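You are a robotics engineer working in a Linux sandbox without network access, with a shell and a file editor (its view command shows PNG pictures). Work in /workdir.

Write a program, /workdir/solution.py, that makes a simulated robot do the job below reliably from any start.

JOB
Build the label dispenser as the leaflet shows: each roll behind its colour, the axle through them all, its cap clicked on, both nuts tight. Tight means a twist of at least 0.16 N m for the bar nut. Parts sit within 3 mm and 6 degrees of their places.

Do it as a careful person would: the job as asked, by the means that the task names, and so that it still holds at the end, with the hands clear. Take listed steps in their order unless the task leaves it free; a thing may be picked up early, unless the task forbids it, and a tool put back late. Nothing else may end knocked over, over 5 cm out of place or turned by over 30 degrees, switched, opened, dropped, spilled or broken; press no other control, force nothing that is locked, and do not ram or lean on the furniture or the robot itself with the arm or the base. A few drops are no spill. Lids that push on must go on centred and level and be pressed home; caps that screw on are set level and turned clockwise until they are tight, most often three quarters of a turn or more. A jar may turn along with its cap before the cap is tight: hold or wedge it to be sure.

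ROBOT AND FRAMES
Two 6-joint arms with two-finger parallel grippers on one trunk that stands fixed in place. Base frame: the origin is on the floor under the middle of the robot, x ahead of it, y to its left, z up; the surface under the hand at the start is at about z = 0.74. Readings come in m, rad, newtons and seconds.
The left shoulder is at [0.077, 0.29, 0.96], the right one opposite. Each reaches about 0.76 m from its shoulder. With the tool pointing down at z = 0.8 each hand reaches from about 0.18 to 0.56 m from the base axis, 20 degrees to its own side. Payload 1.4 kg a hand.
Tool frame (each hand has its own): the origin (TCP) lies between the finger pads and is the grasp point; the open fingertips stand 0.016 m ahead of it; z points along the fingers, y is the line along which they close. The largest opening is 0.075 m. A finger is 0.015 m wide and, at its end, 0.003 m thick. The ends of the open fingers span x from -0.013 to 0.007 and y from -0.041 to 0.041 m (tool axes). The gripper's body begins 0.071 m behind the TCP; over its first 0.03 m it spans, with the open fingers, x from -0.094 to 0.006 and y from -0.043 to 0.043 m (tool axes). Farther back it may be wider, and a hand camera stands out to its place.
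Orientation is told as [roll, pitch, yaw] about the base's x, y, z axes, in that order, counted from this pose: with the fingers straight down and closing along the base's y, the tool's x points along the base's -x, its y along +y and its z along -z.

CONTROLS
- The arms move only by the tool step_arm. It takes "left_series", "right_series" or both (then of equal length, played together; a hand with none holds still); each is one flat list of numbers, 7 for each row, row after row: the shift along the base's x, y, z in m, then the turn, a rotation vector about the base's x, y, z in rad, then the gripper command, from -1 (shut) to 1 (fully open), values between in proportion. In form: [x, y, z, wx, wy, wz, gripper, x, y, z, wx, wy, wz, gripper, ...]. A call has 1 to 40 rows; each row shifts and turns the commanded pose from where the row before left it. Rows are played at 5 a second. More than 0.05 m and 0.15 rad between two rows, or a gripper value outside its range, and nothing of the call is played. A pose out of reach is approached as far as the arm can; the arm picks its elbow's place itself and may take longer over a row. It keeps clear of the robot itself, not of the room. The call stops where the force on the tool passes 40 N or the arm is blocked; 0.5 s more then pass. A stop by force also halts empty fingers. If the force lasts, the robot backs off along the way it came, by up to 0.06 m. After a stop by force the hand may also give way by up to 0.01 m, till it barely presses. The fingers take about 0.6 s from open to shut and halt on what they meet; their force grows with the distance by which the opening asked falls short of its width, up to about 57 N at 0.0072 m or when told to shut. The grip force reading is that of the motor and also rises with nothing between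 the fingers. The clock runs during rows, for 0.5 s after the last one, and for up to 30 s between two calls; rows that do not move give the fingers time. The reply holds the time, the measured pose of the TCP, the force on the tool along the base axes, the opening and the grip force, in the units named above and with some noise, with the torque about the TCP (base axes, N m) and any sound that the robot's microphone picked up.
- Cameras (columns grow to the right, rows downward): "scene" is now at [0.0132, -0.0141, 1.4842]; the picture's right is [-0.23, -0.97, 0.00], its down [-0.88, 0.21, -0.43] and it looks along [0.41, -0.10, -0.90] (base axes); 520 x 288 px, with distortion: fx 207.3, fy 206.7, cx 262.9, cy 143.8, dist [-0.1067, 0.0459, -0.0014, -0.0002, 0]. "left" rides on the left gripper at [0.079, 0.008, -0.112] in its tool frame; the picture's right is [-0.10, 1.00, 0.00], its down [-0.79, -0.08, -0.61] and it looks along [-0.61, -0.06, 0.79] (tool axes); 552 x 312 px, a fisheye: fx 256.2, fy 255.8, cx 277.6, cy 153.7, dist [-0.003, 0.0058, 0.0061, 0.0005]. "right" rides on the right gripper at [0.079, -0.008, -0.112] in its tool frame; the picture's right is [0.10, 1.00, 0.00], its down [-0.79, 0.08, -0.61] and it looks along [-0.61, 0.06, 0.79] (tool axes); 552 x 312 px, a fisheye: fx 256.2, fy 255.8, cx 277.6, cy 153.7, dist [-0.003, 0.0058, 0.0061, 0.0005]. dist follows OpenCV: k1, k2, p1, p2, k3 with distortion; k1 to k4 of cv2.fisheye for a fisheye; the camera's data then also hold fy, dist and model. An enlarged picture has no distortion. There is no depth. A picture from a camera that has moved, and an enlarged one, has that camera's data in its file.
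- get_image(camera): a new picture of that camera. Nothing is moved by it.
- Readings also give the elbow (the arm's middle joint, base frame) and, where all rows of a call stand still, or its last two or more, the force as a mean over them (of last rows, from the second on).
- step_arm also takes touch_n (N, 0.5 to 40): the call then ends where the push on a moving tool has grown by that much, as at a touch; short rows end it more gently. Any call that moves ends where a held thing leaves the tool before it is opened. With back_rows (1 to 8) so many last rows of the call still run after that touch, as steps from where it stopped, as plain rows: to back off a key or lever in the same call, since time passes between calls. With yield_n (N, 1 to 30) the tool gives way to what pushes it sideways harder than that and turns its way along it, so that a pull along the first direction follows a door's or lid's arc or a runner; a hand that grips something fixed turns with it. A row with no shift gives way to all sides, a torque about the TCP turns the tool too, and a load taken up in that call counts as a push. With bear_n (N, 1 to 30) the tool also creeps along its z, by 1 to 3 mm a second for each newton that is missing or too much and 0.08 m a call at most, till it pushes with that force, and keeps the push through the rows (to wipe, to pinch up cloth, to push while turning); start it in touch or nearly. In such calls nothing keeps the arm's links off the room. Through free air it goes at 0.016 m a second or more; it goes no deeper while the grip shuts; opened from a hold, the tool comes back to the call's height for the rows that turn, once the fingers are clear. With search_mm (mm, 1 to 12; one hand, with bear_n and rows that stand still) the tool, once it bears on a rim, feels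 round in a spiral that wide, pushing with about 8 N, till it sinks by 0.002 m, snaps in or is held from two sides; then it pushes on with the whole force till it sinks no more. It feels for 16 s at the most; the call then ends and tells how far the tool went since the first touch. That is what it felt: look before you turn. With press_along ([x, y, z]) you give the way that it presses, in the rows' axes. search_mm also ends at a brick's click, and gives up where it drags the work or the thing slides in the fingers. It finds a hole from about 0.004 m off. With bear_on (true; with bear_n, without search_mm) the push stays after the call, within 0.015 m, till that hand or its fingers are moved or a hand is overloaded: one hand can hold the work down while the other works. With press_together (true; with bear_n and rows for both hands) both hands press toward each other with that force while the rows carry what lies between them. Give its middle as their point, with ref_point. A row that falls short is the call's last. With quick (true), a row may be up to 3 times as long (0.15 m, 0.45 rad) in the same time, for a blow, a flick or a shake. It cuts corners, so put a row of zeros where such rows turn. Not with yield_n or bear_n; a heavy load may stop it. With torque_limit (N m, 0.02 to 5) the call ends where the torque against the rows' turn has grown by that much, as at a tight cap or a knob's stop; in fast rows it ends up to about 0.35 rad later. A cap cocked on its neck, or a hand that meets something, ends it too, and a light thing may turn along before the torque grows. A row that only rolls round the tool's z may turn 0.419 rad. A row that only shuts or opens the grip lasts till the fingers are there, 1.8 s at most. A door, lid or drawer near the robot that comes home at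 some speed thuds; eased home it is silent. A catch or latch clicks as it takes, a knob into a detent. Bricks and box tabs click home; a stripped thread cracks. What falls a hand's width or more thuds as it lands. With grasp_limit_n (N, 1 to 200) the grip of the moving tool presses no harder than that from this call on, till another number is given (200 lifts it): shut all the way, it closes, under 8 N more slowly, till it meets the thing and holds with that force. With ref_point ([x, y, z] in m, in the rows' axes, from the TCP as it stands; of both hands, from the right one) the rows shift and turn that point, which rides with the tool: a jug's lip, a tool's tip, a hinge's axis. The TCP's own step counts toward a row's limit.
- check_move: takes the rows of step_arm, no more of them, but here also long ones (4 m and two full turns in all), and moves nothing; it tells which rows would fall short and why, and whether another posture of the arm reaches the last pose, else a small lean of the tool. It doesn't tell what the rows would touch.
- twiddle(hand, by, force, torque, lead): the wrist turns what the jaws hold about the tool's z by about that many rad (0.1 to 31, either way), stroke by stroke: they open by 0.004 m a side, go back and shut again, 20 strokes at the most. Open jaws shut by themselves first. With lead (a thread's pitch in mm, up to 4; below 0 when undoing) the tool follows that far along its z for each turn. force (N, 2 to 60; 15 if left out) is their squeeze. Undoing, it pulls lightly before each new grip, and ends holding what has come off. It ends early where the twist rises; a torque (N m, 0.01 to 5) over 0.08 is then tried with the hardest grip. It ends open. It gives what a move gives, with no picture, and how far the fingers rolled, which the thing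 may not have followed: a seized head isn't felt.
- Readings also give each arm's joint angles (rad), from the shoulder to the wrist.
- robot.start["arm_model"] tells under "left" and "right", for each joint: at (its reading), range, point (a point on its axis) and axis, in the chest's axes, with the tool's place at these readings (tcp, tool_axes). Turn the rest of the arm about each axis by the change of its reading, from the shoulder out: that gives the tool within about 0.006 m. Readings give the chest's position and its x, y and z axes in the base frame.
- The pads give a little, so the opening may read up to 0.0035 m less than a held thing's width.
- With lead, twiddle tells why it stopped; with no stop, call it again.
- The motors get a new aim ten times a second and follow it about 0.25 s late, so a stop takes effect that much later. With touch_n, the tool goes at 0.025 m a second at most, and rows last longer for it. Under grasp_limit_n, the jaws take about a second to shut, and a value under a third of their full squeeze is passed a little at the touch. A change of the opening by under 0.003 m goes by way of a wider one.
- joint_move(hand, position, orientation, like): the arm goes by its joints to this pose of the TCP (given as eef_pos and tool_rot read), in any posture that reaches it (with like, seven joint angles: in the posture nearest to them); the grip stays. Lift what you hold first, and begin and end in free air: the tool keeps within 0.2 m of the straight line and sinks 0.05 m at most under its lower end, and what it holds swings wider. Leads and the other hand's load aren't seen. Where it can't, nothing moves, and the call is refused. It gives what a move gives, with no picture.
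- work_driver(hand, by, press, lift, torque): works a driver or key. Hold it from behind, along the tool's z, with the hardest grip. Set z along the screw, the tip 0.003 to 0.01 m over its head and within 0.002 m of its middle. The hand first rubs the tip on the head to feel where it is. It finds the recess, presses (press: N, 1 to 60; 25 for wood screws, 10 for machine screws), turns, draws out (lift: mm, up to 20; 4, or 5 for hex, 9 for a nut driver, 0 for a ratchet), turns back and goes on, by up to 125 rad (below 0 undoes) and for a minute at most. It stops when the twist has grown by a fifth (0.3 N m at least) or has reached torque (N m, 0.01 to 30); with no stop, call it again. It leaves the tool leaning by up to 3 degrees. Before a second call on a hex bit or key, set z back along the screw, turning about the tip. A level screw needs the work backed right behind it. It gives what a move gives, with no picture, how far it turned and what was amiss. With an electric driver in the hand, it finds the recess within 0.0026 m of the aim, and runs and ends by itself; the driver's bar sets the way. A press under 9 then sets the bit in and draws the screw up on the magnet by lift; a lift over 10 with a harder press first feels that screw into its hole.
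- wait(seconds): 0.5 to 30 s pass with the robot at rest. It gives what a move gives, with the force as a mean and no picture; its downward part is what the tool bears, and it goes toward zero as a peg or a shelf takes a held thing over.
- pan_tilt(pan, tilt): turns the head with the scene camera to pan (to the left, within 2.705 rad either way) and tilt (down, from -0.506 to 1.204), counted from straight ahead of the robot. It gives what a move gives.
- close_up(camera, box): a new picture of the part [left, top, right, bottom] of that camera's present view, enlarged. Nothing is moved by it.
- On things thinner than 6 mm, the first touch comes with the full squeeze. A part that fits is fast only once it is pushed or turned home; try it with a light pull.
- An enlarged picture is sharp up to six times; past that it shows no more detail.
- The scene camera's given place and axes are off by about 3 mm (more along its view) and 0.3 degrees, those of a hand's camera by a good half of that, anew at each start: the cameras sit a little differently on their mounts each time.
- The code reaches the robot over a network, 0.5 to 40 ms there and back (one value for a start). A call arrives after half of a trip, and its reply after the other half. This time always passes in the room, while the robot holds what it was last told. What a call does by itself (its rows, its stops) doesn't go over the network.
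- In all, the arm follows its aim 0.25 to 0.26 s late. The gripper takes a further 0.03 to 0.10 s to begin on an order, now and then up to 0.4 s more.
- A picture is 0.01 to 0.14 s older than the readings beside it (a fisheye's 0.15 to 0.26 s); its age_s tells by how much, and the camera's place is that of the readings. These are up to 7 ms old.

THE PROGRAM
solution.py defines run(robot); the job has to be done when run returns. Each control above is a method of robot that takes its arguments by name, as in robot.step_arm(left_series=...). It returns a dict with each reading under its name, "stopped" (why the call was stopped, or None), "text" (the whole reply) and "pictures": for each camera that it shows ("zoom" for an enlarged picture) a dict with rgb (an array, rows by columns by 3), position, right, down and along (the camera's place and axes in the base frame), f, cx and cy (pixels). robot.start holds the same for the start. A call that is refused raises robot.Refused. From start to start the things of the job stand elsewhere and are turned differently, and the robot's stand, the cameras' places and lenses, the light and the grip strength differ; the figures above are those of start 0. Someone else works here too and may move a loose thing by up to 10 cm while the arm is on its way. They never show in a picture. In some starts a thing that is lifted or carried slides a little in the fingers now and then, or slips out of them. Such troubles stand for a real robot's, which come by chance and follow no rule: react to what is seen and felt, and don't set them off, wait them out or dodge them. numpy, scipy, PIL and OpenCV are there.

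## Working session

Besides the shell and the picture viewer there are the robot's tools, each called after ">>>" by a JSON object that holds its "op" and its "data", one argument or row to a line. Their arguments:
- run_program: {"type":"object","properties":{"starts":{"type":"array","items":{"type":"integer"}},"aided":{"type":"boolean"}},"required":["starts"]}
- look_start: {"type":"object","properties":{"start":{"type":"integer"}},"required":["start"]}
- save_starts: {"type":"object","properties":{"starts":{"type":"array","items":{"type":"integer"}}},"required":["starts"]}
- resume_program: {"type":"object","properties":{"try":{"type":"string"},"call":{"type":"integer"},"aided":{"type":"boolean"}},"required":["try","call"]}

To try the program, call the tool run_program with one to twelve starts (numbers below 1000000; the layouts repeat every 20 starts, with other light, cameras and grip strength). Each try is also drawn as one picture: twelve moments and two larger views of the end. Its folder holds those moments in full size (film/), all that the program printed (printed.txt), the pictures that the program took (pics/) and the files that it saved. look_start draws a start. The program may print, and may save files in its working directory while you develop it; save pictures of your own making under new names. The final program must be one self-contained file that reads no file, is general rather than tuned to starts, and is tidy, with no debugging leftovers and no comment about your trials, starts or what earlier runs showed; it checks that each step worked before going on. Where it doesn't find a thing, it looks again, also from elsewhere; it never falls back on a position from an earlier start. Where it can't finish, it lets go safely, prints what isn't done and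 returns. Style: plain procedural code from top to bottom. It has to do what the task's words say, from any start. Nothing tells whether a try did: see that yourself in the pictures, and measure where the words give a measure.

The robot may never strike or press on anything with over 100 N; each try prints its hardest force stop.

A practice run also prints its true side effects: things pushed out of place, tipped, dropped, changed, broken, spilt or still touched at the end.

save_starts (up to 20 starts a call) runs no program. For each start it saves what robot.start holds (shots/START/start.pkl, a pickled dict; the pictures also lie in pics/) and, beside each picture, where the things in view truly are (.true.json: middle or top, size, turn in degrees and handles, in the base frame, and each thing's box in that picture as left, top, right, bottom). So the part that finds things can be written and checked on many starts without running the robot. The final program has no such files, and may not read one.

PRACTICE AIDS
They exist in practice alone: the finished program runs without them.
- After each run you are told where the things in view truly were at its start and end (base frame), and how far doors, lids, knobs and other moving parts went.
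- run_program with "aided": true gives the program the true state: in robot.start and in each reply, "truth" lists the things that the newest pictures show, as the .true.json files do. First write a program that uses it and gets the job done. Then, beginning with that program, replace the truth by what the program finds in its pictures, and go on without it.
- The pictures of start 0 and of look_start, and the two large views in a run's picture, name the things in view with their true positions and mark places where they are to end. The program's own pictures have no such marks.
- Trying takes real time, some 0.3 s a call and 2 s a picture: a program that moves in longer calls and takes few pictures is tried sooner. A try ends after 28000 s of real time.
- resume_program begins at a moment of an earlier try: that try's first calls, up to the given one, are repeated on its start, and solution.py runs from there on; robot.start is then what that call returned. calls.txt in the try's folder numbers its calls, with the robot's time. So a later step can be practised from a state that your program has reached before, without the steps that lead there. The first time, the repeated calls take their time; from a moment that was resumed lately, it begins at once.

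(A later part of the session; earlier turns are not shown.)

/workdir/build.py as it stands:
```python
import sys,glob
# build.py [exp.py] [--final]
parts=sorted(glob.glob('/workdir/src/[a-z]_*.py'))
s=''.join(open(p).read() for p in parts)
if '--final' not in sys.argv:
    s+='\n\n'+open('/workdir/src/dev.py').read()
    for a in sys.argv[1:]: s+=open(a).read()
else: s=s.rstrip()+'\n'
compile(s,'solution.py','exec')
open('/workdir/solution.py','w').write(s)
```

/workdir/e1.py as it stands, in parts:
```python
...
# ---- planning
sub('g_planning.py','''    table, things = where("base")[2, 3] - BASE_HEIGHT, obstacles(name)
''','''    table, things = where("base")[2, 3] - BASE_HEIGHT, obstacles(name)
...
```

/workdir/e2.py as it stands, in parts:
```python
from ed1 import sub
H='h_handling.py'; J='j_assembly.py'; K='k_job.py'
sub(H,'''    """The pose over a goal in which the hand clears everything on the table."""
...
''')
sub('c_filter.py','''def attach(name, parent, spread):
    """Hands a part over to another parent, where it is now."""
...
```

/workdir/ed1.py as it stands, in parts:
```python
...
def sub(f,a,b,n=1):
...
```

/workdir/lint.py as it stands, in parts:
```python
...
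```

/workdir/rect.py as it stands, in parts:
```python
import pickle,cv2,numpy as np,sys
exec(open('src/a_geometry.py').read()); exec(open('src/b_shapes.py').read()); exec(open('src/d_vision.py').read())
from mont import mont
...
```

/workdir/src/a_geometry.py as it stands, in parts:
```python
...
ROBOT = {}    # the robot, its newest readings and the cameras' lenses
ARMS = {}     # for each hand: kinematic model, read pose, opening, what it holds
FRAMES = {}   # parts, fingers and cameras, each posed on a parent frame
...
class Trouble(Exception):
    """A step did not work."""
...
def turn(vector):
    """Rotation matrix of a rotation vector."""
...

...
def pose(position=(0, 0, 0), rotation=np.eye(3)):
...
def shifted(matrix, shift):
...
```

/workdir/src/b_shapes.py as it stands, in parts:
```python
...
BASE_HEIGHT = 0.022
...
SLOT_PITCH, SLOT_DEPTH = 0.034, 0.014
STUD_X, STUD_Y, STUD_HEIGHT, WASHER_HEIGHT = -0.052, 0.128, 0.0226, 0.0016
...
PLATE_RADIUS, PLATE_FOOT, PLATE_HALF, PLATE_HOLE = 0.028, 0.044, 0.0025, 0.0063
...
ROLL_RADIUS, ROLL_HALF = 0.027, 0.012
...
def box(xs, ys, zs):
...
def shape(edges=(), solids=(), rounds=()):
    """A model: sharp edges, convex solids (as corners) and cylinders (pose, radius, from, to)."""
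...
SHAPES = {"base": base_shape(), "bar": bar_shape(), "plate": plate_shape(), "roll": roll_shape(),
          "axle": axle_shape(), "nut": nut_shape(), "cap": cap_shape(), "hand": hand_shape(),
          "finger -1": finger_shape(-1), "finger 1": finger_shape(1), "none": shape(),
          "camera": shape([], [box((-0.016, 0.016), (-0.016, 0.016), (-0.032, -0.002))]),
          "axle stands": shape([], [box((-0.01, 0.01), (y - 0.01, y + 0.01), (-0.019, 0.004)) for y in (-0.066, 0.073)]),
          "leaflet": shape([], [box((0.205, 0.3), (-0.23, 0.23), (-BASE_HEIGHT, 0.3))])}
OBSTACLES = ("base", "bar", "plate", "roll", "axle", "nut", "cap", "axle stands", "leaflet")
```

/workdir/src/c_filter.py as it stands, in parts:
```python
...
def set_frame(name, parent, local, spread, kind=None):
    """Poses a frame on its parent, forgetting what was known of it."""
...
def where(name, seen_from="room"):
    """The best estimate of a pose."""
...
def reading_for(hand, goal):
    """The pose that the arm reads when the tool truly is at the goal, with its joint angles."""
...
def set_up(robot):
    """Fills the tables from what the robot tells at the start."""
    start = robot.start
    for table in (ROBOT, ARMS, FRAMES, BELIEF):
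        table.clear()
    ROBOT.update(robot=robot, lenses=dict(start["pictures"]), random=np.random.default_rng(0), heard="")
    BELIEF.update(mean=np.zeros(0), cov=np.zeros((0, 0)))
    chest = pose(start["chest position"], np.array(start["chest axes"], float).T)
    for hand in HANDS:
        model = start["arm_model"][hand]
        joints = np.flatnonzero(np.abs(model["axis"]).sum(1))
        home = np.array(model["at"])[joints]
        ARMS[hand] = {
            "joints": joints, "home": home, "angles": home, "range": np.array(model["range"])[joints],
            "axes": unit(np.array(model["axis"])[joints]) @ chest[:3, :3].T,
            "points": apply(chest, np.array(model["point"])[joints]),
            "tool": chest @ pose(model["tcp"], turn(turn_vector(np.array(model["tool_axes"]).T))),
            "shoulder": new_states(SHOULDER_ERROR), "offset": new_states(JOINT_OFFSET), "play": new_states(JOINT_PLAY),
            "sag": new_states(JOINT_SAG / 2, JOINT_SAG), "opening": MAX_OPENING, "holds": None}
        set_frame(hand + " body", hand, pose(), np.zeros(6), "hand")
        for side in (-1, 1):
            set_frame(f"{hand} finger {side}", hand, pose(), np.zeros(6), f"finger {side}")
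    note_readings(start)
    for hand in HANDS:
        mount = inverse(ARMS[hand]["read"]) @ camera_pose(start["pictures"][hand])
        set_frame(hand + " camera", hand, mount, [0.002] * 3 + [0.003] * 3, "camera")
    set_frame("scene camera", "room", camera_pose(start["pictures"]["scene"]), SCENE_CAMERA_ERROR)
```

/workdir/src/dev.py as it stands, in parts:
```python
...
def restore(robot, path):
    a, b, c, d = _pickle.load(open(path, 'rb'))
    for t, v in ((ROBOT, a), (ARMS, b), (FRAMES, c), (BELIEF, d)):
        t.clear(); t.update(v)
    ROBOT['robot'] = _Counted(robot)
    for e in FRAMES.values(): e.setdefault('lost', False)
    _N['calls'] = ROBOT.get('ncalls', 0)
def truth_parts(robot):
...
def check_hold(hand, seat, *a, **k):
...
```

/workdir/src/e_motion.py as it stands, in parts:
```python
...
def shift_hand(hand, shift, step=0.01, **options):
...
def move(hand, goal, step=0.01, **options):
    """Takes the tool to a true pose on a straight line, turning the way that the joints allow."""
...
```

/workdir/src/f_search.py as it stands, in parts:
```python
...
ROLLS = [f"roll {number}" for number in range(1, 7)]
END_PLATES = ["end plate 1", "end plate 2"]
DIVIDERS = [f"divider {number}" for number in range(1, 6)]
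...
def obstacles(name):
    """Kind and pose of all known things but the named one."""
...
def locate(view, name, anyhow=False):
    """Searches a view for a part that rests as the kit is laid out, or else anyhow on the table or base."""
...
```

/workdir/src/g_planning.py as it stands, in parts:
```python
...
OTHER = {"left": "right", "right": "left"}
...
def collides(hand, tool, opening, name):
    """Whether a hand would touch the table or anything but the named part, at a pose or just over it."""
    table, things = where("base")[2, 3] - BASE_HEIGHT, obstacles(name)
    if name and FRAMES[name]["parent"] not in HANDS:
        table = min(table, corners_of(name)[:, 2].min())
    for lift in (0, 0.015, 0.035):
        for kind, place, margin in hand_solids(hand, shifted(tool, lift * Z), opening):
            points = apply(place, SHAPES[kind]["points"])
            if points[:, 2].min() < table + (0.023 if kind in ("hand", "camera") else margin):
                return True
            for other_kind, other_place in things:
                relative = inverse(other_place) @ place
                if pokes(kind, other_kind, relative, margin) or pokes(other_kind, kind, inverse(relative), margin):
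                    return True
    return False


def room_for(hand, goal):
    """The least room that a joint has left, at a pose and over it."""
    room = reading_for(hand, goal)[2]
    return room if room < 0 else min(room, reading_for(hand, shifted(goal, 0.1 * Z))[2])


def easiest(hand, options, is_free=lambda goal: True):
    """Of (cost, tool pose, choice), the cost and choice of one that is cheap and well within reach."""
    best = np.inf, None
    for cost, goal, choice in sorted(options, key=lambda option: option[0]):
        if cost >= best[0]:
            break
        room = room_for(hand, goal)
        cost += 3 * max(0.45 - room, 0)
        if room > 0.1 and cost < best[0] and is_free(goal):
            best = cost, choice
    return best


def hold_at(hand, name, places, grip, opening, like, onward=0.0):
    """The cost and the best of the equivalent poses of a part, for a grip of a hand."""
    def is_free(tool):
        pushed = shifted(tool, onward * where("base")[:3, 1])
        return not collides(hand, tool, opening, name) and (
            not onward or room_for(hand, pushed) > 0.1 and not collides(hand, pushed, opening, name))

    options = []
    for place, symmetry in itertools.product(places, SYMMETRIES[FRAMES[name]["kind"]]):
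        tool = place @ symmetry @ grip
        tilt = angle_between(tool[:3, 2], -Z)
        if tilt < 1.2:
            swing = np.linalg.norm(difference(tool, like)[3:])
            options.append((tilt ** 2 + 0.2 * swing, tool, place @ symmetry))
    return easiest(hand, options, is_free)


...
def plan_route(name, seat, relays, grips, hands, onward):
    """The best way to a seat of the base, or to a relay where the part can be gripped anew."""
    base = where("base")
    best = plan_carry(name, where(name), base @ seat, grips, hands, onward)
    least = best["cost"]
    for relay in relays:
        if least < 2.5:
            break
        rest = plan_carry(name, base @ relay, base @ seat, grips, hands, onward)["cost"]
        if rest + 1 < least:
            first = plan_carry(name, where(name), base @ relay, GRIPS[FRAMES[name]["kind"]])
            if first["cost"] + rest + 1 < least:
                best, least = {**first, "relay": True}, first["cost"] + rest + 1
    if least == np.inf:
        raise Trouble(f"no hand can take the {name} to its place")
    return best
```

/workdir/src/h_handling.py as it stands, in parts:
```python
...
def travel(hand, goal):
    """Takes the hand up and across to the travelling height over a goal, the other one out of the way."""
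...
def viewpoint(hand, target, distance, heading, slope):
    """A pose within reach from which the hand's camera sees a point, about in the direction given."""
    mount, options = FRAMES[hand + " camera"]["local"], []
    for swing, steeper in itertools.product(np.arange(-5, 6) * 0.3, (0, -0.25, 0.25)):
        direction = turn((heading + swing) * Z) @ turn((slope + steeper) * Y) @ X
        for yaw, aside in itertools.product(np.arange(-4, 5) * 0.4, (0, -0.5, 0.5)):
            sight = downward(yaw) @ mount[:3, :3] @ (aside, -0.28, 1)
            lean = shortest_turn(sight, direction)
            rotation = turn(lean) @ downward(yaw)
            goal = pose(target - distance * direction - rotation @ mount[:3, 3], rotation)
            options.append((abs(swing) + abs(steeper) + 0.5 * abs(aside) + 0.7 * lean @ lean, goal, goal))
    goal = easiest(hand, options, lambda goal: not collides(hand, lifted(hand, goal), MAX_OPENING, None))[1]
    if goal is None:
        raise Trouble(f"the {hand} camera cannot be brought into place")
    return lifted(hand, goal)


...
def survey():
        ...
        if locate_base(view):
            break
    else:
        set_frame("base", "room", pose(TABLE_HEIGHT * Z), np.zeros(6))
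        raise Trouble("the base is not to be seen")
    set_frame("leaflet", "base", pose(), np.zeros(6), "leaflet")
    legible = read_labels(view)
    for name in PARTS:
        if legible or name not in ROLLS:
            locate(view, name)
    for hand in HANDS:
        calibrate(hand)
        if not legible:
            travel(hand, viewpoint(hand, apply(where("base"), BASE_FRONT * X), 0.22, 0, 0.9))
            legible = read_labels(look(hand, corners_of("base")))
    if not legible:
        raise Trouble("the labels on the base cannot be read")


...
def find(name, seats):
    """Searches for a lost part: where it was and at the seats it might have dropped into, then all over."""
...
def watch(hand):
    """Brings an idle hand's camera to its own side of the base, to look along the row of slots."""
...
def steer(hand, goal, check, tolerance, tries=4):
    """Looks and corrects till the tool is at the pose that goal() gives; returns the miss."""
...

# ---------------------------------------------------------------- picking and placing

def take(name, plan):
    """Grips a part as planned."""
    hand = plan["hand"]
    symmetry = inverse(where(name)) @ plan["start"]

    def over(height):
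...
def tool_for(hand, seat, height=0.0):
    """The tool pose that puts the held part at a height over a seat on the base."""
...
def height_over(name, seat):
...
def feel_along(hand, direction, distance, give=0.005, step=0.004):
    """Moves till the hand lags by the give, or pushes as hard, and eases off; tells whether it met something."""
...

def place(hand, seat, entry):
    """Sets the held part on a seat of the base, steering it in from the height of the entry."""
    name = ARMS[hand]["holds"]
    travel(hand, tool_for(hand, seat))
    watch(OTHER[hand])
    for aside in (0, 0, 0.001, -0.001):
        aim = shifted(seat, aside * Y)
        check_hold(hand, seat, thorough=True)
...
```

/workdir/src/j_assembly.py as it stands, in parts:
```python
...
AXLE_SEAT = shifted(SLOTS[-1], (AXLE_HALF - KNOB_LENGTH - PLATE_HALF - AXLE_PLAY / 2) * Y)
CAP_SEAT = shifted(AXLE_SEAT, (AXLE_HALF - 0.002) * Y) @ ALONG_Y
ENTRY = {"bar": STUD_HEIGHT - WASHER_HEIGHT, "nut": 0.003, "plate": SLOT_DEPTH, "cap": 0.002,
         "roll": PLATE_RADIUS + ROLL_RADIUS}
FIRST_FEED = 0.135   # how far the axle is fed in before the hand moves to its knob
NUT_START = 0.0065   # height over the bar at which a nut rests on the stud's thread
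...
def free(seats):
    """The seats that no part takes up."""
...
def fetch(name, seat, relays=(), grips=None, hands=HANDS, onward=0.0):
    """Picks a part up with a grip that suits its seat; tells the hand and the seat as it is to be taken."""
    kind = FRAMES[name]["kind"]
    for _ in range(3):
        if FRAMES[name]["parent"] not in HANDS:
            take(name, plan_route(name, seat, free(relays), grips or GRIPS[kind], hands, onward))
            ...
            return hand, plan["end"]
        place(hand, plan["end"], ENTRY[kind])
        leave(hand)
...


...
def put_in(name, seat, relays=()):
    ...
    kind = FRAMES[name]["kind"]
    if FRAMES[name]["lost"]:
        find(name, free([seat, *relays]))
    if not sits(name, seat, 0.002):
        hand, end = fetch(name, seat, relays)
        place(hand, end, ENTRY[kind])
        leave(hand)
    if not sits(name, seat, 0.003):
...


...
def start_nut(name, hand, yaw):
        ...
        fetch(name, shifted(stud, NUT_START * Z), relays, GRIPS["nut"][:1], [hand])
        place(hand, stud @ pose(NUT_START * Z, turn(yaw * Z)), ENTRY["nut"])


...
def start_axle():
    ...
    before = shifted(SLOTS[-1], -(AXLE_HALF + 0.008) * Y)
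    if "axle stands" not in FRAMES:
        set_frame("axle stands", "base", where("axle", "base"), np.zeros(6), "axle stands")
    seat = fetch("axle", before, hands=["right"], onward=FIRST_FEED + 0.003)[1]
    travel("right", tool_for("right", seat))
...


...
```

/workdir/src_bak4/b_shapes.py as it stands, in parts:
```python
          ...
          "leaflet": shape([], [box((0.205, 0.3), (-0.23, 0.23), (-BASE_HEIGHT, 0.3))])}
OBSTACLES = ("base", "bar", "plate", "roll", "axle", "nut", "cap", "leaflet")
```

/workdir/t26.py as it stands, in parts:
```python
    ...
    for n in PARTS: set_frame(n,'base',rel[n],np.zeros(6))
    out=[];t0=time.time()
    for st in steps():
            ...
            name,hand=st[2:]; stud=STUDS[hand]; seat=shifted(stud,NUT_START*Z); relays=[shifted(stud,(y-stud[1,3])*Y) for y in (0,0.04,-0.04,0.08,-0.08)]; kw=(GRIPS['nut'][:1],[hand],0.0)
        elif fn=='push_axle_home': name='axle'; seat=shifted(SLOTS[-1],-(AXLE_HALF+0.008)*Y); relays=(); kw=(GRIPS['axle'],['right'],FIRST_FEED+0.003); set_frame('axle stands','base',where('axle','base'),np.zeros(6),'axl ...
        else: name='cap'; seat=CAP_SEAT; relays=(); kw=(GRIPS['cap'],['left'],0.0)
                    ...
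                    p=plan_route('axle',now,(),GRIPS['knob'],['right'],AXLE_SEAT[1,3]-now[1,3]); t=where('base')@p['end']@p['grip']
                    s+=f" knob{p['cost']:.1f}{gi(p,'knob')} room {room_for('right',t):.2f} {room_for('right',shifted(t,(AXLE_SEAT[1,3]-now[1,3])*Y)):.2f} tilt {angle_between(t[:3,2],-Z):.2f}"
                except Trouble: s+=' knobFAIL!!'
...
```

```bash
cd /workdir && python - <<'EOF'
from ed1 import sub
sub('b_shapes.py','''          "axle stands": shape([], [box((-0.01, 0.01), (y - 0.01, y + 0.01), (-0.019, 0.004)) for y in (-0.066, 0.073)]),
''','''          "axle stand": shape([], [box((-0.01, 0.01), (y - 0.01, y + 0.01), (-0.019, 0.004)) for y in (-0.066, 0.073)]),
          "plate stand": shape([], [box((-0.038, 0.038), (-0.022, 0.022), (-0.046, -0.031))]),
''')
sub('b_shapes.py','"cap", "axle stands", "leaflet")','"cap", "leaflet")')
sub('j_assembly.py','''    if "axle stands" not in FRAMES:
        set_frame("axle stands", "base", where("axle", "base"), np.zeros(6), "axle stands")
''','')
sub('c_filter.py','heard="")','heard="",\n                 stands=[])')
sub('h_handling.py','''        if legible or name not in ROLLS:
            locate(view, name)
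''','''        stand = FRAMES[name]["kind"] + " stand"
        if (legible or name not in ROLLS) and locate(view, name) and stand in SHAPES:
            ROBOT["stands"].append((stand, where(name, "base")))
''')
sub('g_planning.py','''    table, things = where("base")[2, 3] - BASE_HEIGHT, obstacles(name)
''','''    base = where("base")
    table, things = base[2, 3] - BASE_HEIGHT, obstacles(name) + [(kind, base @ at) for kind, at in ROBOT["stands"]]
''')
sub('g_planning.py','''def room_for(hand, goal):
    """The least room that a joint has left, at a pose and over it."""
    room = reading_for(hand, goal)[2]
    return room if room < 0 else min(room, reading_for(hand, shifted(goal, 0.1 * Z))[2])


def easiest(hand, options, is_free=lambda goal: True):
    """Of (cost, tool pose, choice), the cost and choice of one that is cheap and well within reach."""
''','''def room_for(hand, goals):
    """The least room that a joint has left, at some poses and over the first."""
    room = np.inf
    for goal in (*goals, shifted(goals[0], 0.1 * Z)):
        room = min(room, reading_for(hand, goal)[2]) if room > 0 else room
    return room


def easiest(hand, options, is_free):
    """Of (cost, tool poses, choice), the cost and choice of one that is cheap, free and well within reach."""
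''')
sub('g_planning.py','''    for cost, goal, choice in sorted''','''    for cost, goals, choice in sorted''')
sub('g_planning.py','''        room = room_for(hand, goal)
''','''        room = room_for(hand, goals)
''')
sub('g_planning.py','''cost < best[0] and is_free(goal):''','''cost < best[0] and all(map(is_free, goals)):''')
sub('g_planning.py','''    def is_free(tool):
        pushed = shifted(tool, onward * where("base")[:3, 1])
        return not collides(hand, tool, opening, name) and (
            not onward or room_for(hand, pushed) > 0.1 and not collides(hand, pushed, opening, name))

    options = []
''','''    options, push = [], onward * where("base")[:3, 1]
''')
sub('g_planning.py','''            options.append((tilt ** 2 + 0.2 * swing, tool, place @ symmetry))
    return easiest(hand, options, is_free)
''','''            tools = [tool, shifted(tool, push)] if onward else [tool]
            options.append((tilt ** 2 + 0.2 * swing, tools, place @ symmetry))
    return easiest(hand, options, lambda tool: not collides(hand, tool, opening, name))
''')
sub('h_handling.py','0.7 * lean @ lean, goal, goal))','0.7 * lean @ lean, [goal], goal))')
s=open('src/h_handling.py').read()
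i=s.index('def place(hand, seat, entry):')
s=s[:i]+'''def line_up(hand, seat, height):
    """Steers the held part to just over a height above its seat."""
    check_hold(hand, seat, thorough=True)
    move(hand, tool_for(hand, seat, height + 0.007), 0.02)
    steer(hand, lambda: tool_for(hand, seat, height + 0.003), lambda: check_hold(hand, seat), 0.0008, 3)


def lower_roll(hand, seat, side):
    """Lowers a roll between its plates. If one leans into the way, the roll's touch draws it to a side."""
    if feel_along(hand, -Z, height_over(ARMS[hand]["holds"], seat) - 0.018, step=0.006):
        shift_hand(hand, 0.006 * side * where("base")[:3, 1], 0.003)
        return
    steer(hand, lambda: tool_for(hand, seat, 0.015), lambda: check_hold(hand, seat), 0.001, 2)
    feel_along(hand, -Z, 0.021)


def place(hand, seat):
    """Sets the held part on a seat of the base."""
    name = ARMS[hand]["holds"]
    entry = ENTRY[FRAMES[name]["kind"]]
    travel(hand, tool_for(hand, seat))
    watch(OTHER[hand])
    for aside, side in ((0, 1), (0, -1), (0.001, 1), (-0.001, -1)):
        line_up(hand, shifted(seat, aside * Y), entry)
        if name in ROLLS:
            lower_roll(hand, seat, side)
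        else:
            feel_along(hand, -Z, height_over(name, seat) + 0.006)
        check_hold(hand, seat)
        if height_over(name, seat) < 0.004:
            return
        shift_hand(hand, (entry + 0.025 - height_over(name, seat)) * Z)
    raise Trouble(f"the {name} does not go into its seat")
'''
s=s.replace('''# ---------------------------------------------------------------- picking and placing

''','''# ---------------------------------------------------------------- picking and placing

# The height over its seat at which a part first meets the dispenser.
ENTRY = {"bar": STUD_HEIGHT - WASHER_HEIGHT, "nut": 0.003, "plate": SLOT_DEPTH, "roll": PLATE_RADIUS + ROLL_RADIUS}


''')
open('src/h_handling.py','w').write(s)
sub('j_assembly.py','''ENTRY = {"bar": STUD_HEIGHT - WASHER_HEIGHT, "nut": 0.003, "plate": SLOT_DEPTH, "cap": 0.002,
         "roll": PLATE_RADIUS + ROLL_RADIUS}
''','')
sub('j_assembly.py','place(hand, plan["end"], ENTRY[kind])','place(hand, plan["end"])')
sub('j_assembly.py','''        hand, end = fetch(name, seat, relays)
        place(hand, end, ENTRY[kind])
''','''        hand, end = fetch(name, seat, relays)
        place(hand, end)
''')
sub('j_assembly.py','''    kind = FRAMES[name]["kind"]
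    if FRAMES[name]["lost"]:
        find(name, free([seat''','''    if FRAMES[name]["lost"]:
        find(name, free([seat''')
sub('j_assembly.py',', turn(yaw * Z)), ENTRY["nut"])',', turn(yaw * Z)))')
s=open('t26.py').read()
s=s.replace("; set_frame('axle stands','base',where('axle','base'),np.zeros(6),'axle stands')","")
s=s.replace("    out=[];t0","    ROBOT['stands']=[(FRAMES[n]['kind']+' stand',rel[n]) for n in DIVIDERS+END_PLATES+['axle']]\n    out=[];t0")
s=s.replace("room_for('right',t)","room_for('right',[t])").replace("room_for('right',shifted(t,(AXLE_SEAT[1,3]-now[1,3])*Y))","room_for('right',[shifted(t,(AXLE_SEAT[1,3]-now[1,3])*Y)])")
open('t26.py','w').write(s)
sub('dev.py',"    for e in FRAMES.values(): e.setdefault('lost', False)\n","    if 'stands' not in ROBOT:\n        W = pose((0.085, -0.004, -0.003)); ROBOT['stands'] = [('axle stand', W)] + [('plate stand', pose((-0.025, 0.184 + 0.037 * k, 0.024))) for k in range(7)]\n")
EOF
(OMP_NUM_THREADS=1 python t26.py 0 1 axle,cap,plate > tmp/o1.txt & OMP_NUM_THREADS=1 python t26.py 1 2 axle > tmp/o2.txt; wait; sed -E 's/(d[0-9]|e[0-9])://g' tmp/o1.txt; cat tmp/o2.txt); python build.py; python lint.py
```

```text
0 (0.332, -0.15) r0.3 l0.4 r0.1 r0.4 l1.6 l1.0 l0.4 ae:r0.9[9] knob0.3[2] room 0.52 0.53 tilt 0.00 cp:l2.2 4s
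0 (0.332, -0.1) r0.5 l0.1 l1.5 l0.8 l0.4 l0.4 l0.1 ae:r1.0[2] knob0.7[3] room 0.51 0.40 tilt 0.30 cp:l2.2 4s
0 (0.332, -0.05) l1.9 l0.1 r0.8 l0.5 l0.4 l0.3 l0.1 ae:r0.7[2] knob0.9[3] room 0.61 0.31 tilt 0.30 cp:l2.2 4s
0 (0.332, 0) l0.4 l0.0 l0.3 l0.1 l0.1 l0.1 l0.1 ae:r0.5[2] knob1.2[3] room 0.26 0.27 tilt 0.40 cp:l1.8 4s
0 (0.382, -0.15) r2.3 l0.4 r0.3 r0.4 r0.8 l1.0 l0.7 ae:r0.8[9] knob0.5[2] room 0.75 0.56 tilt 0.26 cp:l2.3 4s
0 (0.382, -0.1) l0.4>r0.4 l0.4 r0.8 r1.6 l1.4 l0.9 l0.6 ae:r0.9[2] knob0.7[3] room 0.53 0.39 tilt 0.30 cp:l2.4 5s
0 (0.382, -0.05) l1.7 l0.1 l1.0 l0.6 l0.4 l0.4 l0.3 ae:r0.5[2] knob1.0[3] room 0.52 0.28 tilt 0.30 cp:l2.3 3s
0 (0.382, 0) l1.4 l0.1 l0.9 l0.4 l0.4 l0.4 l0.2 ae:r0.5[2] knob1.4[3] room 0.31 0.20 tilt 0.40 cp:l2.2 3s
0 (0.432, -0.1) r1.4 l0.4 r0.9 l2.0 l1.4 l0.9 l0.7 ae:r1.2[9] knob0.6[3] room 0.68 0.53 tilt 0.40 cp:l2.9 4s
0 (0.432, -0.05) l0.4>r0.8 l0.4 r1.6 l1.4 l0.8 l0.5 l0.4 ae:r1.6[2] knob0.7[3] room 0.51 0.37 tilt 0.30 cp:l2.4 5s
0 (0.432, 0) l0.8 l0.1 l0.4 l0.4 l0.1 l0.1 l0.1 ae:r2.0[1] knob1.1[3] room 0.34 0.29 tilt 0.30 cp:l1.8 4s
0 (0.432, 0.05) l0.6 l0.1 l0.4 l0.4 l0.3 l0.2 l0.1 ae:r2.0[0] knob1.3[3] room 0.44 0.20 tilt 0.30 cp:l1.8 3s
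1 (0.332, -0.15) ae:r1.0[9] knob0.5[2] room 0.55 0.45 tilt 0.26 1s
1 (0.332, -0.1) ae:r1.3[9] knob0.6[2] room 0.44 0.36 tilt 0.00 1s
1 (0.332, -0.05) ae:r0.6[2] knob1.0[3] room 0.64 0.28 tilt 0.30 1s
1 (0.332, 0) ae:r0.6[2] knob1.2[3] room 0.49 0.19 tilt 0.30 1s
1 (0.382, -0.15) ae:r1.0[9] knob0.3[2] room 0.53 0.48 tilt 0.00 1s
1 (0.382, -0.1) ae:r1.1[9] knob0.3[2] room 0.51 0.45 tilt 0.00 1s
1 (0.382, -0.05) ae:r0.6[2] knob0.9[3] room 0.57 0.31 tilt 0.30 1s
1 (0.382, 0) ae:r0.7[2] knob1.5[0] room 0.58 0.84 tilt 0.75 1s
1 (0.432, -0.1) ae:r1.4[9] knob0.6[3] room 0.62 0.49 tilt 0.40 1s
1 (0.432, -0.05) ae:r1.5[9] knob0.7[3] room 0.69 0.43 tilt 0.40 1s
1 (0.432, 0) ae:r2.2[9] knob1.0[3] room 0.46 0.27 tilt 0.30 1s
1 (0.432, 0.05) ae:r1.3[0] knob1.5[0] room 0.77 0.88 tilt 0.75 1s
UNUSED pm
LONG 493 148
```

```bash
cd /workdir
python build.py
```

```text
(no output)
```

>>> {"op": "run_program", "data": {
  "starts": [41,42,44,47,49,51,54,55],
  "aided": true
}}

```text
start 41: the program ran to its end; ended at 328 s after 208 calls; force stops 0; side effects: none; picture: runs/024_start41/film.png
truly, at the start (base frame, m): end plate middle [0.307, 0.232, 0.787], turned -90.0 degrees; divider middle [0.307, 0.306, 0.787], turned -90.0 degrees; divider middle [0.307, 0.084, 0.787], turned -90.0 degrees; divider middle [0.307, 0.195, 0.787], turned -90.0 degrees; divider middle [0.307, 0.269, 0.787], turned -90.0 degrees; divider middle [0.307, 0.158, 0.787], turned -90.0 degrees; end plate middle [0.307, 0.121, 0.787], turned -90.0 degrees; red label roll middle [0.282, -0.475, 0.779], turned -51.0 degrees; orange label roll middle [0.397, -0.315, 0.779], turned -51.0 degrees; yellow label roll middle [0.282, -0.395, 0.779], turned -51.0 degrees; green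 label roll middle [0.282, -0.315, 0.779], turned -51.0 degrees; blue label roll middle [0.397, -0.475, 0.779], turned -51.0 degrees; purple label roll middle [0.397, -0.395, 0.779], turned -51.0 degrees; axle middle [0.417, -0.104, 0.768], turned -19.0 degrees; guide bar middle [0.469, -0.1, 0.765], turned -90.0 degrees; axle cap middle [0.442, 0.157, 0.759], turned -110.0 degrees
truly, at the end (base frame, m): end plate middle [0.307, 0.232, 0.787], turned -90.0 degrees; divider middle [0.307, 0.306, 0.787], turned -90.0 degrees; divider middle [0.307, 0.084, 0.787], turned -90.0 degrees; divider middle [0.307, 0.195, 0.787], turned -90.0 degrees; divider middle [0.307, 0.269, 0.787], turned -90.0 degrees; divider middle [0.307, 0.158, 0.787], turned -90.0 degrees; end plate middle [0.307, 0.121, 0.787], turned -90.0 degrees; red label roll middle [0.282, -0.475, 0.779], turned 0.0 degrees; orange label roll middle [0.397, -0.315, 0.779], turned 0.0 degrees; yellow label roll middle [0.282, -0.395, 0.779], turned 0.0 degrees; green label roll middle [0.282, -0.315, 0.779], turned 0.0 degrees; blue label roll middle [0.397, -0.475, 0.779], turned 0.0 degrees; purple label roll middle [0.397, -0.395, 0.779], turned 0.0 degrees; axle middle [0.417, -0.104, 0.768], turned -21.0 degrees; guide bar middle [0.28, -0.1, 0.779], turned -90.0 degrees; axle cap middle [0.442, 0.157, 0.759], turned -110.0 degrees
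Trying again: the nut 2 is not where it was.
Trying again: no hand can take the nut 2 to its place.
Trying again: no hand can take the nut 2 to its place.
Trying again: no hand can take the nut 2 to its place.
Trying again: no hand can take the nut 2 to its place.
Giving up: no hand can take the nut 2 to its place.
Not done: right nut, end plate 1, end plate 2, divider 1, divider 2, divider 5, divider 4, divider 3, roll 4, roll 2, roll 3, roll 6, roll 1, roll 5, axle, cap.

start 42: the program ran to its end; ended at 1277 s after 1021 calls; force stops 0; side effects: none; picture: runs/024_start42/film.png
truly, at the start (base frame, m): end plate middle [0.307, 0.282, 0.787], turned -90.0 degrees; divider middle [0.307, 0.356, 0.787], turned -90.0 degrees; divider middle [0.307, 0.134, 0.787], turned -90.0 degrees; divider middle [0.307, 0.245, 0.787], turned -90.0 degrees; divider middle [0.307, 0.319, 0.787], turned -90.0 degrees; divider middle [0.307, 0.208, 0.787], turned -90.0 degrees; end plate middle [0.307, 0.171, 0.787], turned -90.0 degrees; red label roll middle [0.282, -0.425, 0.779], turned -51.0 degrees; orange label roll middle [0.397, -0.265, 0.779], turned -51.0 degrees; yellow label roll middle [0.282, -0.345, 0.779], turned -51.0 degrees; green label roll middle [0.282, -0.265, 0.779], turned -51.0 degrees; blue label roll middle [0.397, -0.425, 0.779], turned -51.0 degrees; purple label roll middle [0.397, -0.345, 0.779], turned -51.0 degrees; axle middle [0.417, -0.054, 0.768], turned -19.0 degrees; guide bar middle [0.469, -0.05, 0.765], turned -90.0 degrees; axle cap middle [0.451, 0.154, 0.759], turned 100.0 degrees
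truly, at the end (base frame, m): end plate middle [0.333, 0.051, 0.793], turned -91.0 degrees; divider middle [0.333, 0.018, 0.793], turned -90.0 degrees; divider middle [0.333, -0.118, 0.793], turned -90.0 degrees; divider middle [0.333, -0.05, 0.793], turned -90.0 degrees; divider middle [0.333, -0.016, 0.793], turned -90.0 degrees; divider middle [0.333, -0.084, 0.793], turned -90.0 degrees; end plate middle [0.333, -0.152, 0.793], turned -90.0 degrees; red label roll middle [0.333, 0.035, 0.801], turned 0.0 degrees; orange label roll middle [0.333, 0.001, 0.801], turned 0.0 degrees; yellow label roll middle [0.333, -0.033, 0.801], turned 0.0 degrees; green label roll middle [0.332, -0.067, 0.801], turned 0.0 degrees; blue label roll middle [0.332, -0.1, 0.801], turned 0.0 degrees; purple label roll middle [0.332, -0.135, 0.801], turned 0.0 degrees; axle middle [0.333, -0.055, 0.8], turned 180.0 degrees; guide bar middle [0.28, -0.05, 0.779], turned -90.0 degrees; axle cap middle [0.333, 0.064, 0.8], turned 0.0 degrees
The dispenser is built.

start 44: the program ran to its end; ended at 1259 s after 1024 calls; force stops 0; side effects: none; picture: runs/024_start44/film.png
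truly, at the start (base frame, m): end plate middle [0.407, 0.332, 0.787], turned -90.0 degrees; divider middle [0.407, 0.406, 0.787], turned -90.0 degrees; divider middle [0.407, 0.184, 0.787], turned -90.0 degrees; divider middle [0.407, 0.295, 0.787], turned -90.0 degrees; divider middle [0.407, 0.369, 0.787], turned -90.0 degrees; divider middle [0.407, 0.258, 0.787], turned -90.0 degrees; end plate middle [0.407, 0.221, 0.787], turned -90.0 degrees; red label roll middle [0.382, -0.375, 0.779], turned -51.0 degrees; orange label roll middle [0.497, -0.215, 0.779], turned -51.0 degrees; yellow label roll middle [0.382, -0.295, 0.779], turned -51.0 degrees; green label roll middle [0.382, -0.215, 0.779], turned -51.0 degrees; blue label roll middle [0.497, -0.375, 0.779], turned -51.0 degrees; purple label roll middle [0.497, -0.295, 0.779], turned -51.0 degrees; axle middle [0.517, -0.004, 0.768], turned -19.0 degrees; guide bar middle [0.569, 0.0, 0.765], turned -90.0 degrees; axle cap middle [0.532, 0.22, 0.759], turned -90.0 degrees
truly, at the end (base frame, m): end plate middle [0.433, 0.102, 0.793], turned -90.0 degrees; divider middle [0.433, 0.068, 0.793], turned -90.0 degrees; divider middle [0.433, -0.068, 0.793], turned -90.0 degrees; divider middle [0.433, 0.0, 0.793], turned -90.0 degrees; divider middle [0.433, 0.034, 0.793], turned -90.0 degrees; divider middle [0.433, -0.035, 0.793], turned -90.0 degrees; end plate middle [0.433, -0.101, 0.793], turned -90.0 degrees; red label roll middle [0.433, 0.086, 0.801], turned 0.0 degrees; orange label roll middle [0.433, 0.051, 0.801], turned 0.0 degrees; yellow label roll middle [0.433, 0.019, 0.801], turned 0.0 degrees; green label roll middle [0.433, -0.016, 0.801], turned 0.0 degrees; blue label roll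 middle [0.432, -0.052, 0.801], turned 0.0 degrees; purple label roll middle [0.432, -0.083, 0.801], turned 180.0 degrees; axle middle [0.433, -0.004, 0.8], turned -165.0 degrees; guide bar middle [0.381, 0.001, 0.779], turned -90.0 degrees; axle cap middle [0.433, 0.115, 0.8], turned 0.0 degrees
The dispenser is built.

start 47: the program ran to its end; ended at 1380 s after 1070 calls; force stops 1, the hardest at 40 N; side effects: none; picture: runs/024_start47/film.png
truly, at the start (base frame, m): end plate middle [0.357, 0.232, 0.787], turned -90.0 degrees; divider middle [0.357, 0.306, 0.787], turned -90.0 degrees; divider middle [0.357, 0.084, 0.787], turned -90.0 degrees; divider middle [0.357, 0.195, 0.787], turned -90.0 degrees; divider middle [0.357, 0.269, 0.787], turned -90.0 degrees; divider middle [0.357, 0.158, 0.787], turned -90.0 degrees; end plate middle [0.357, 0.121, 0.787], turned -90.0 degrees; red label roll middle [0.332, -0.475, 0.779], turned -51.0 degrees; orange label roll middle [0.447, -0.315, 0.779], turned -51.0 degrees; yellow label roll middle [0.332, -0.395, 0.779], turned -51.0 degrees; green label roll middle [0.332, -0.315, 0.779], turned -51.0 degrees; blue label roll middle [0.447, -0.475, 0.779], turned -51.0 degrees; purple label roll middle [0.447, -0.395, 0.779], turned -51.0 degrees; axle middle [0.467, -0.104, 0.768], turned -19.0 degrees; guide bar middle [0.519, -0.1, 0.765], turned -90.0 degrees; axle cap middle [0.5, 0.076, 0.759], turned -97.0 degrees
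truly, at the end (base frame, m): end plate middle [0.384, 0.003, 0.793], turned -90.0 degrees; divider middle [0.383, -0.031, 0.793], turned -90.0 degrees; divider middle [0.383, -0.167, 0.793], turned -90.0 degrees; divider middle [0.383, -0.099, 0.793], turned -90.0 degrees; divider middle [0.383, -0.065, 0.793], turned -90.0 degrees; divider middle [0.383, -0.133, 0.793], turned -90.0 degrees; end plate middle [0.383, -0.201, 0.793], turned -90.0 degrees; red label roll middle [0.383, -0.013, 0.801], turned 0.0 degrees; orange label roll middle [0.383, -0.047, 0.801], turned 0.0 degrees; yellow label roll middle [0.383, -0.082, 0.801], turned 0.0 degrees; green label roll middle [0.383, -0.115, 0.801], turned 0.0 degrees; blue label roll middle [0.383, -0.149, 0.801], turned 0.0 degrees; purple label roll middle [0.383, -0.182, 0.801], turned 0.0 degrees; axle middle [0.383, -0.102, 0.8], turned 179.0 degrees; guide bar middle [0.331, -0.098, 0.779], turned -90.0 degrees; axle cap middle [0.384, 0.016, 0.8], turned 180.0 degrees
Trying again: the end plate 1 does not sit right.
Trying again: the end plate 2 is not where it was.
The dispenser is built.

start 49: the program ran to its end; ended at 1235 s after 989 calls; force stops 0; side effects: none; picture: runs/024_start49/film.png
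truly, at the start (base frame, m): end plate middle [0.357, 0.332, 0.787], turned -90.0 degrees; divider middle [0.357, 0.406, 0.787], turned -90.0 degrees; divider middle [0.357, 0.184, 0.787], turned -90.0 degrees; divider middle [0.357, 0.295, 0.787], turned -90.0 degrees; divider middle [0.357, 0.369, 0.787], turned -90.0 degrees; divider middle [0.357, 0.258, 0.787], turned -90.0 degrees; end plate middle [0.357, 0.221, 0.787], turned -90.0 degrees; red label roll middle [0.332, -0.375, 0.779], turned -51.0 degrees; orange label roll middle [0.447, -0.215, 0.779], turned -51.0 degrees; yellow label roll middle [0.332, -0.295, 0.779], turned -51.0 degrees; green label roll middle [0.332, -0.215, 0.779], turned -51.0 degrees; blue label roll middle [0.447, -0.375, 0.779], turned -51.0 degrees; purple label roll middle [0.447, -0.295, 0.779], turned -51.0 degrees; axle middle [0.467, -0.004, 0.768], turned -19.0 degrees; guide bar middle [0.519, 0.0, 0.765], turned -90.0 degrees; axle cap middle [0.48, 0.161, 0.759], turned 179.0 degrees
truly, at the end (base frame, m): end plate middle [0.383, 0.103, 0.793], turned -90.0 degrees; divider middle [0.383, 0.069, 0.793], turned -90.0 degrees; divider middle [0.382, -0.068, 0.793], turned -90.0 degrees; divider middle [0.382, 0.001, 0.793], turned -90.0 degrees; divider middle [0.383, 0.035, 0.793], turned -90.0 degrees; divider middle [0.382, -0.033, 0.793], turned -90.0 degrees; end plate middle [0.382, -0.1, 0.793], turned -90.0 degrees; red label roll middle [0.383, 0.087, 0.801], turned 0.0 degrees; orange label roll middle [0.383, 0.052, 0.801], turned 0.0 degrees; yellow label roll middle [0.382, 0.018, 0.801], turned 0.0 degrees; green label roll middle [0.382, -0.016, 0.801], turned 0.0 degrees; blue label roll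 middle [0.382, -0.049, 0.801], turned 0.0 degrees; purple label roll middle [0.382, -0.083, 0.801], turned 0.0 degrees; axle middle [0.382, -0.002, 0.8], turned -174.0 degrees; guide bar middle [0.331, 0.001, 0.779], turned -90.0 degrees; axle cap middle [0.383, 0.117, 0.8], turned -1.0 degrees
The dispenser is built.

start 51: the program ran to its end; ended at 243 s after 230 calls; force stops 0; side effects: none; picture: runs/024_start51/film.png
truly, at the start (base frame, m): end plate middle [0.307, 0.182, 0.787], turned -90.0 degrees; divider middle [0.307, 0.256, 0.787], turned -90.0 degrees; divider middle [0.307, 0.034, 0.787], turned -90.0 degrees; divider middle [0.307, 0.145, 0.787], turned -90.0 degrees; divider middle [0.307, 0.219, 0.787], turned -90.0 degrees; divider middle [0.307, 0.108, 0.787], turned -90.0 degrees; end plate middle [0.307, 0.071, 0.787], turned -90.0 degrees; red label roll middle [0.282, -0.525, 0.779], turned -51.0 degrees; orange label roll middle [0.397, -0.365, 0.779], turned -51.0 degrees; yellow label roll middle [0.282, -0.445, 0.779], turned -51.0 degrees; green label roll middle [0.282, -0.365, 0.779], turned -51.0 degrees; blue label roll middle [0.397, -0.525, 0.779], turned -51.0 degrees; purple label roll middle [0.397, -0.445, 0.779], turned -51.0 degrees; axle middle [0.417, -0.154, 0.768], turned -19.0 degrees; guide bar middle [0.469, -0.15, 0.765], turned -90.0 degrees; axle cap middle [0.421, 0.002, 0.759], turned -1.0 degrees
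truly, at the end (base frame, m): end plate middle [0.307, 0.182, 0.787], turned -90.0 degrees; divider middle [0.307, 0.256, 0.787], turned -90.0 degrees; divider middle [0.307, 0.034, 0.787], turned -90.0 degrees; divider middle [0.307, 0.145, 0.787], turned -90.0 degrees; divider middle [0.307, 0.219, 0.787], turned -90.0 degrees; divider middle [0.307, 0.108, 0.787], turned -90.0 degrees; end plate middle [0.307, 0.071, 0.787], turned -90.0 degrees; red label roll middle [0.282, -0.525, 0.779], turned 0.0 degrees; orange label roll middle [0.397, -0.365, 0.779], turned 0.0 degrees; yellow label roll middle [0.282, -0.445, 0.779], turned 0.0 degrees; green label roll middle [0.282, -0.365, 0.779], turned 0.0 degrees; blue label roll middle [0.397, -0.525, 0.779], turned 0.0 degrees; purple label roll middle [0.397, -0.445, 0.779], turned 0.0 degrees; axle middle [0.417, -0.154, 0.768], turned -20.0 degrees; guide bar middle [0.28, -0.15, 0.779], turned -90.0 degrees; axle cap middle [0.421, 0.002, 0.759], turned -1.0 degrees
Trying again: the bar does not sit right.
Trying again: the bar does not sit right.
Trying again: the bar does not sit right.
Trying again: the bar does not sit right.
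Trying again: the bar does not sit right.
Giving up: the bar does not sit right.
Not done: guide bar, left nut, right nut, end plate 1, end plate 2, divider 2, divider 1, divider 3, divider 5, divider 4, roll 4, roll 2, roll 3, roll 6, roll 1, roll 5, axle, cap.

start 54: the program ran to its end; ended at 1325 s after 1038 calls; force stops 0; side effects: none; picture: runs/024_start54/film.png
truly, at the start (base frame, m): end plate middle [0.407, 0.282, 0.787], turned -90.0 degrees; divider middle [0.407, 0.356, 0.787], turned -90.0 degrees; divider middle [0.407, 0.134, 0.787], turned -90.0 degrees; divider middle [0.407, 0.245, 0.787], turned -90.0 degrees; divider middle [0.407, 0.319, 0.787], turned -90.0 degrees; divider middle [0.407, 0.208, 0.787], turned -90.0 degrees; end plate middle [0.407, 0.171, 0.787], turned -90.0 degrees; red label roll middle [0.382, -0.425, 0.779], turned -51.0 degrees; orange label roll middle [0.497, -0.265, 0.779], turned -51.0 degrees; yellow label roll middle [0.382, -0.345, 0.779], turned -51.0 degrees; green label roll middle [0.382, -0.265, 0.779], turned -51.0 degrees; blue label roll middle [0.497, -0.425, 0.779], turned -51.0 degrees; purple label roll middle [0.497, -0.345, 0.779], turned -51.0 degrees; axle middle [0.517, -0.054, 0.768], turned -19.0 degrees; guide bar middle [0.569, -0.05, 0.765], turned -90.0 degrees; axle cap middle [0.521, 0.117, 0.759], turned -140.0 degrees
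truly, at the end (base frame, m): end plate middle [0.434, 0.053, 0.793], turned -90.0 degrees; divider middle [0.434, 0.019, 0.793], turned -90.0 degrees; divider middle [0.433, -0.117, 0.793], turned -90.0 degrees; divider middle [0.434, -0.049, 0.793], turned -90.0 degrees; divider middle [0.434, -0.016, 0.793], turned -90.0 degrees; divider middle [0.433, -0.084, 0.793], turned -90.0 degrees; end plate middle [0.433, -0.151, 0.793], turned -90.0 degrees; red label roll middle [0.433, 0.036, 0.801], turned 0.0 degrees; orange label roll middle [0.433, 0.002, 0.801], turned 0.0 degrees; yellow label roll middle [0.433, -0.031, 0.801], turned 0.0 degrees; green label roll middle [0.433, -0.066, 0.801], turned 0.0 degrees; blue label roll middle [0.433, -0.099, 0.801], turned 0.0 degrees; purple label roll middle [0.433, -0.133, 0.801], turned 180.0 degrees; axle middle [0.433, -0.053, 0.8], turned 180.0 degrees; guide bar middle [0.382, -0.049, 0.779], turned -90.0 degrees; axle cap middle [0.434, 0.066, 0.8], turned 0.0 degrees
Trying again: the cap does not click on.
The dispenser is built.

start 55: the program ran to its end; ended at 1294 s after 1025 calls; force stops 0; side effects: none; picture: runs/024_start55/film.png
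truly, at the start (base frame, m): end plate middle [0.407, 0.382, 0.787], turned -90.0 degrees; divider middle [0.407, 0.456, 0.787], turned -90.0 degrees; divider middle [0.407, 0.234, 0.787], turned -90.0 degrees; divider middle [0.407, 0.345, 0.787], turned -90.0 degrees; divider middle [0.407, 0.419, 0.787], turned -90.0 degrees; divider middle [0.407, 0.308, 0.787], turned -90.0 degrees; end plate middle [0.407, 0.271, 0.787], turned -90.0 degrees; red label roll middle [0.382, -0.325, 0.779], turned -51.0 degrees; orange label roll middle [0.497, -0.165, 0.779], turned -51.0 degrees; yellow label roll middle [0.382, -0.245, 0.779], turned -51.0 degrees; green label roll middle [0.382, -0.165, 0.779], turned -51.0 degrees; blue label roll middle [0.497, -0.325, 0.779], turned -51.0 degrees; purple label roll middle [0.497, -0.245, 0.779], turned -51.0 degrees; axle middle [0.517, 0.046, 0.768], turned -19.0 degrees; guide bar middle [0.569, 0.05, 0.765], turned -90.0 degrees; axle cap middle [0.536, 0.257, 0.759], turned 81.0 degrees
truly, at the end (base frame, m): end plate middle [0.433, 0.153, 0.793], turned -90.0 degrees; divider middle [0.433, 0.119, 0.793], turned -90.0 degrees; divider middle [0.433, -0.018, 0.793], turned -90.0 degrees; divider middle [0.433, 0.05, 0.793], turned -90.0 degrees; divider middle [0.433, 0.084, 0.793], turned -90.0 degrees; divider middle [0.433, 0.016, 0.793], turned -90.0 degrees; end plate middle [0.433, -0.051, 0.793], turned -90.0 degrees; red label roll middle [0.433, 0.135, 0.801], turned 0.0 degrees; orange label roll middle [0.433, 0.101, 0.801], turned 0.0 degrees; yellow label roll middle [0.433, 0.068, 0.801], turned 0.0 degrees; green label roll middle [0.433, 0.035, 0.801], turned 0.0 degrees; blue label roll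 middle [0.433, -0.001, 0.801], turned 0.0 degrees; purple label roll middle [0.433, -0.033, 0.801], turned 0.0 degrees; axle middle [0.433, 0.047, 0.8], turned 178.0 degrees; guide bar middle [0.38, 0.051, 0.779], turned -90.0 degrees; axle cap middle [0.433, 0.166, 0.8], turned 180.0 degrees
The dispenser is built.
```

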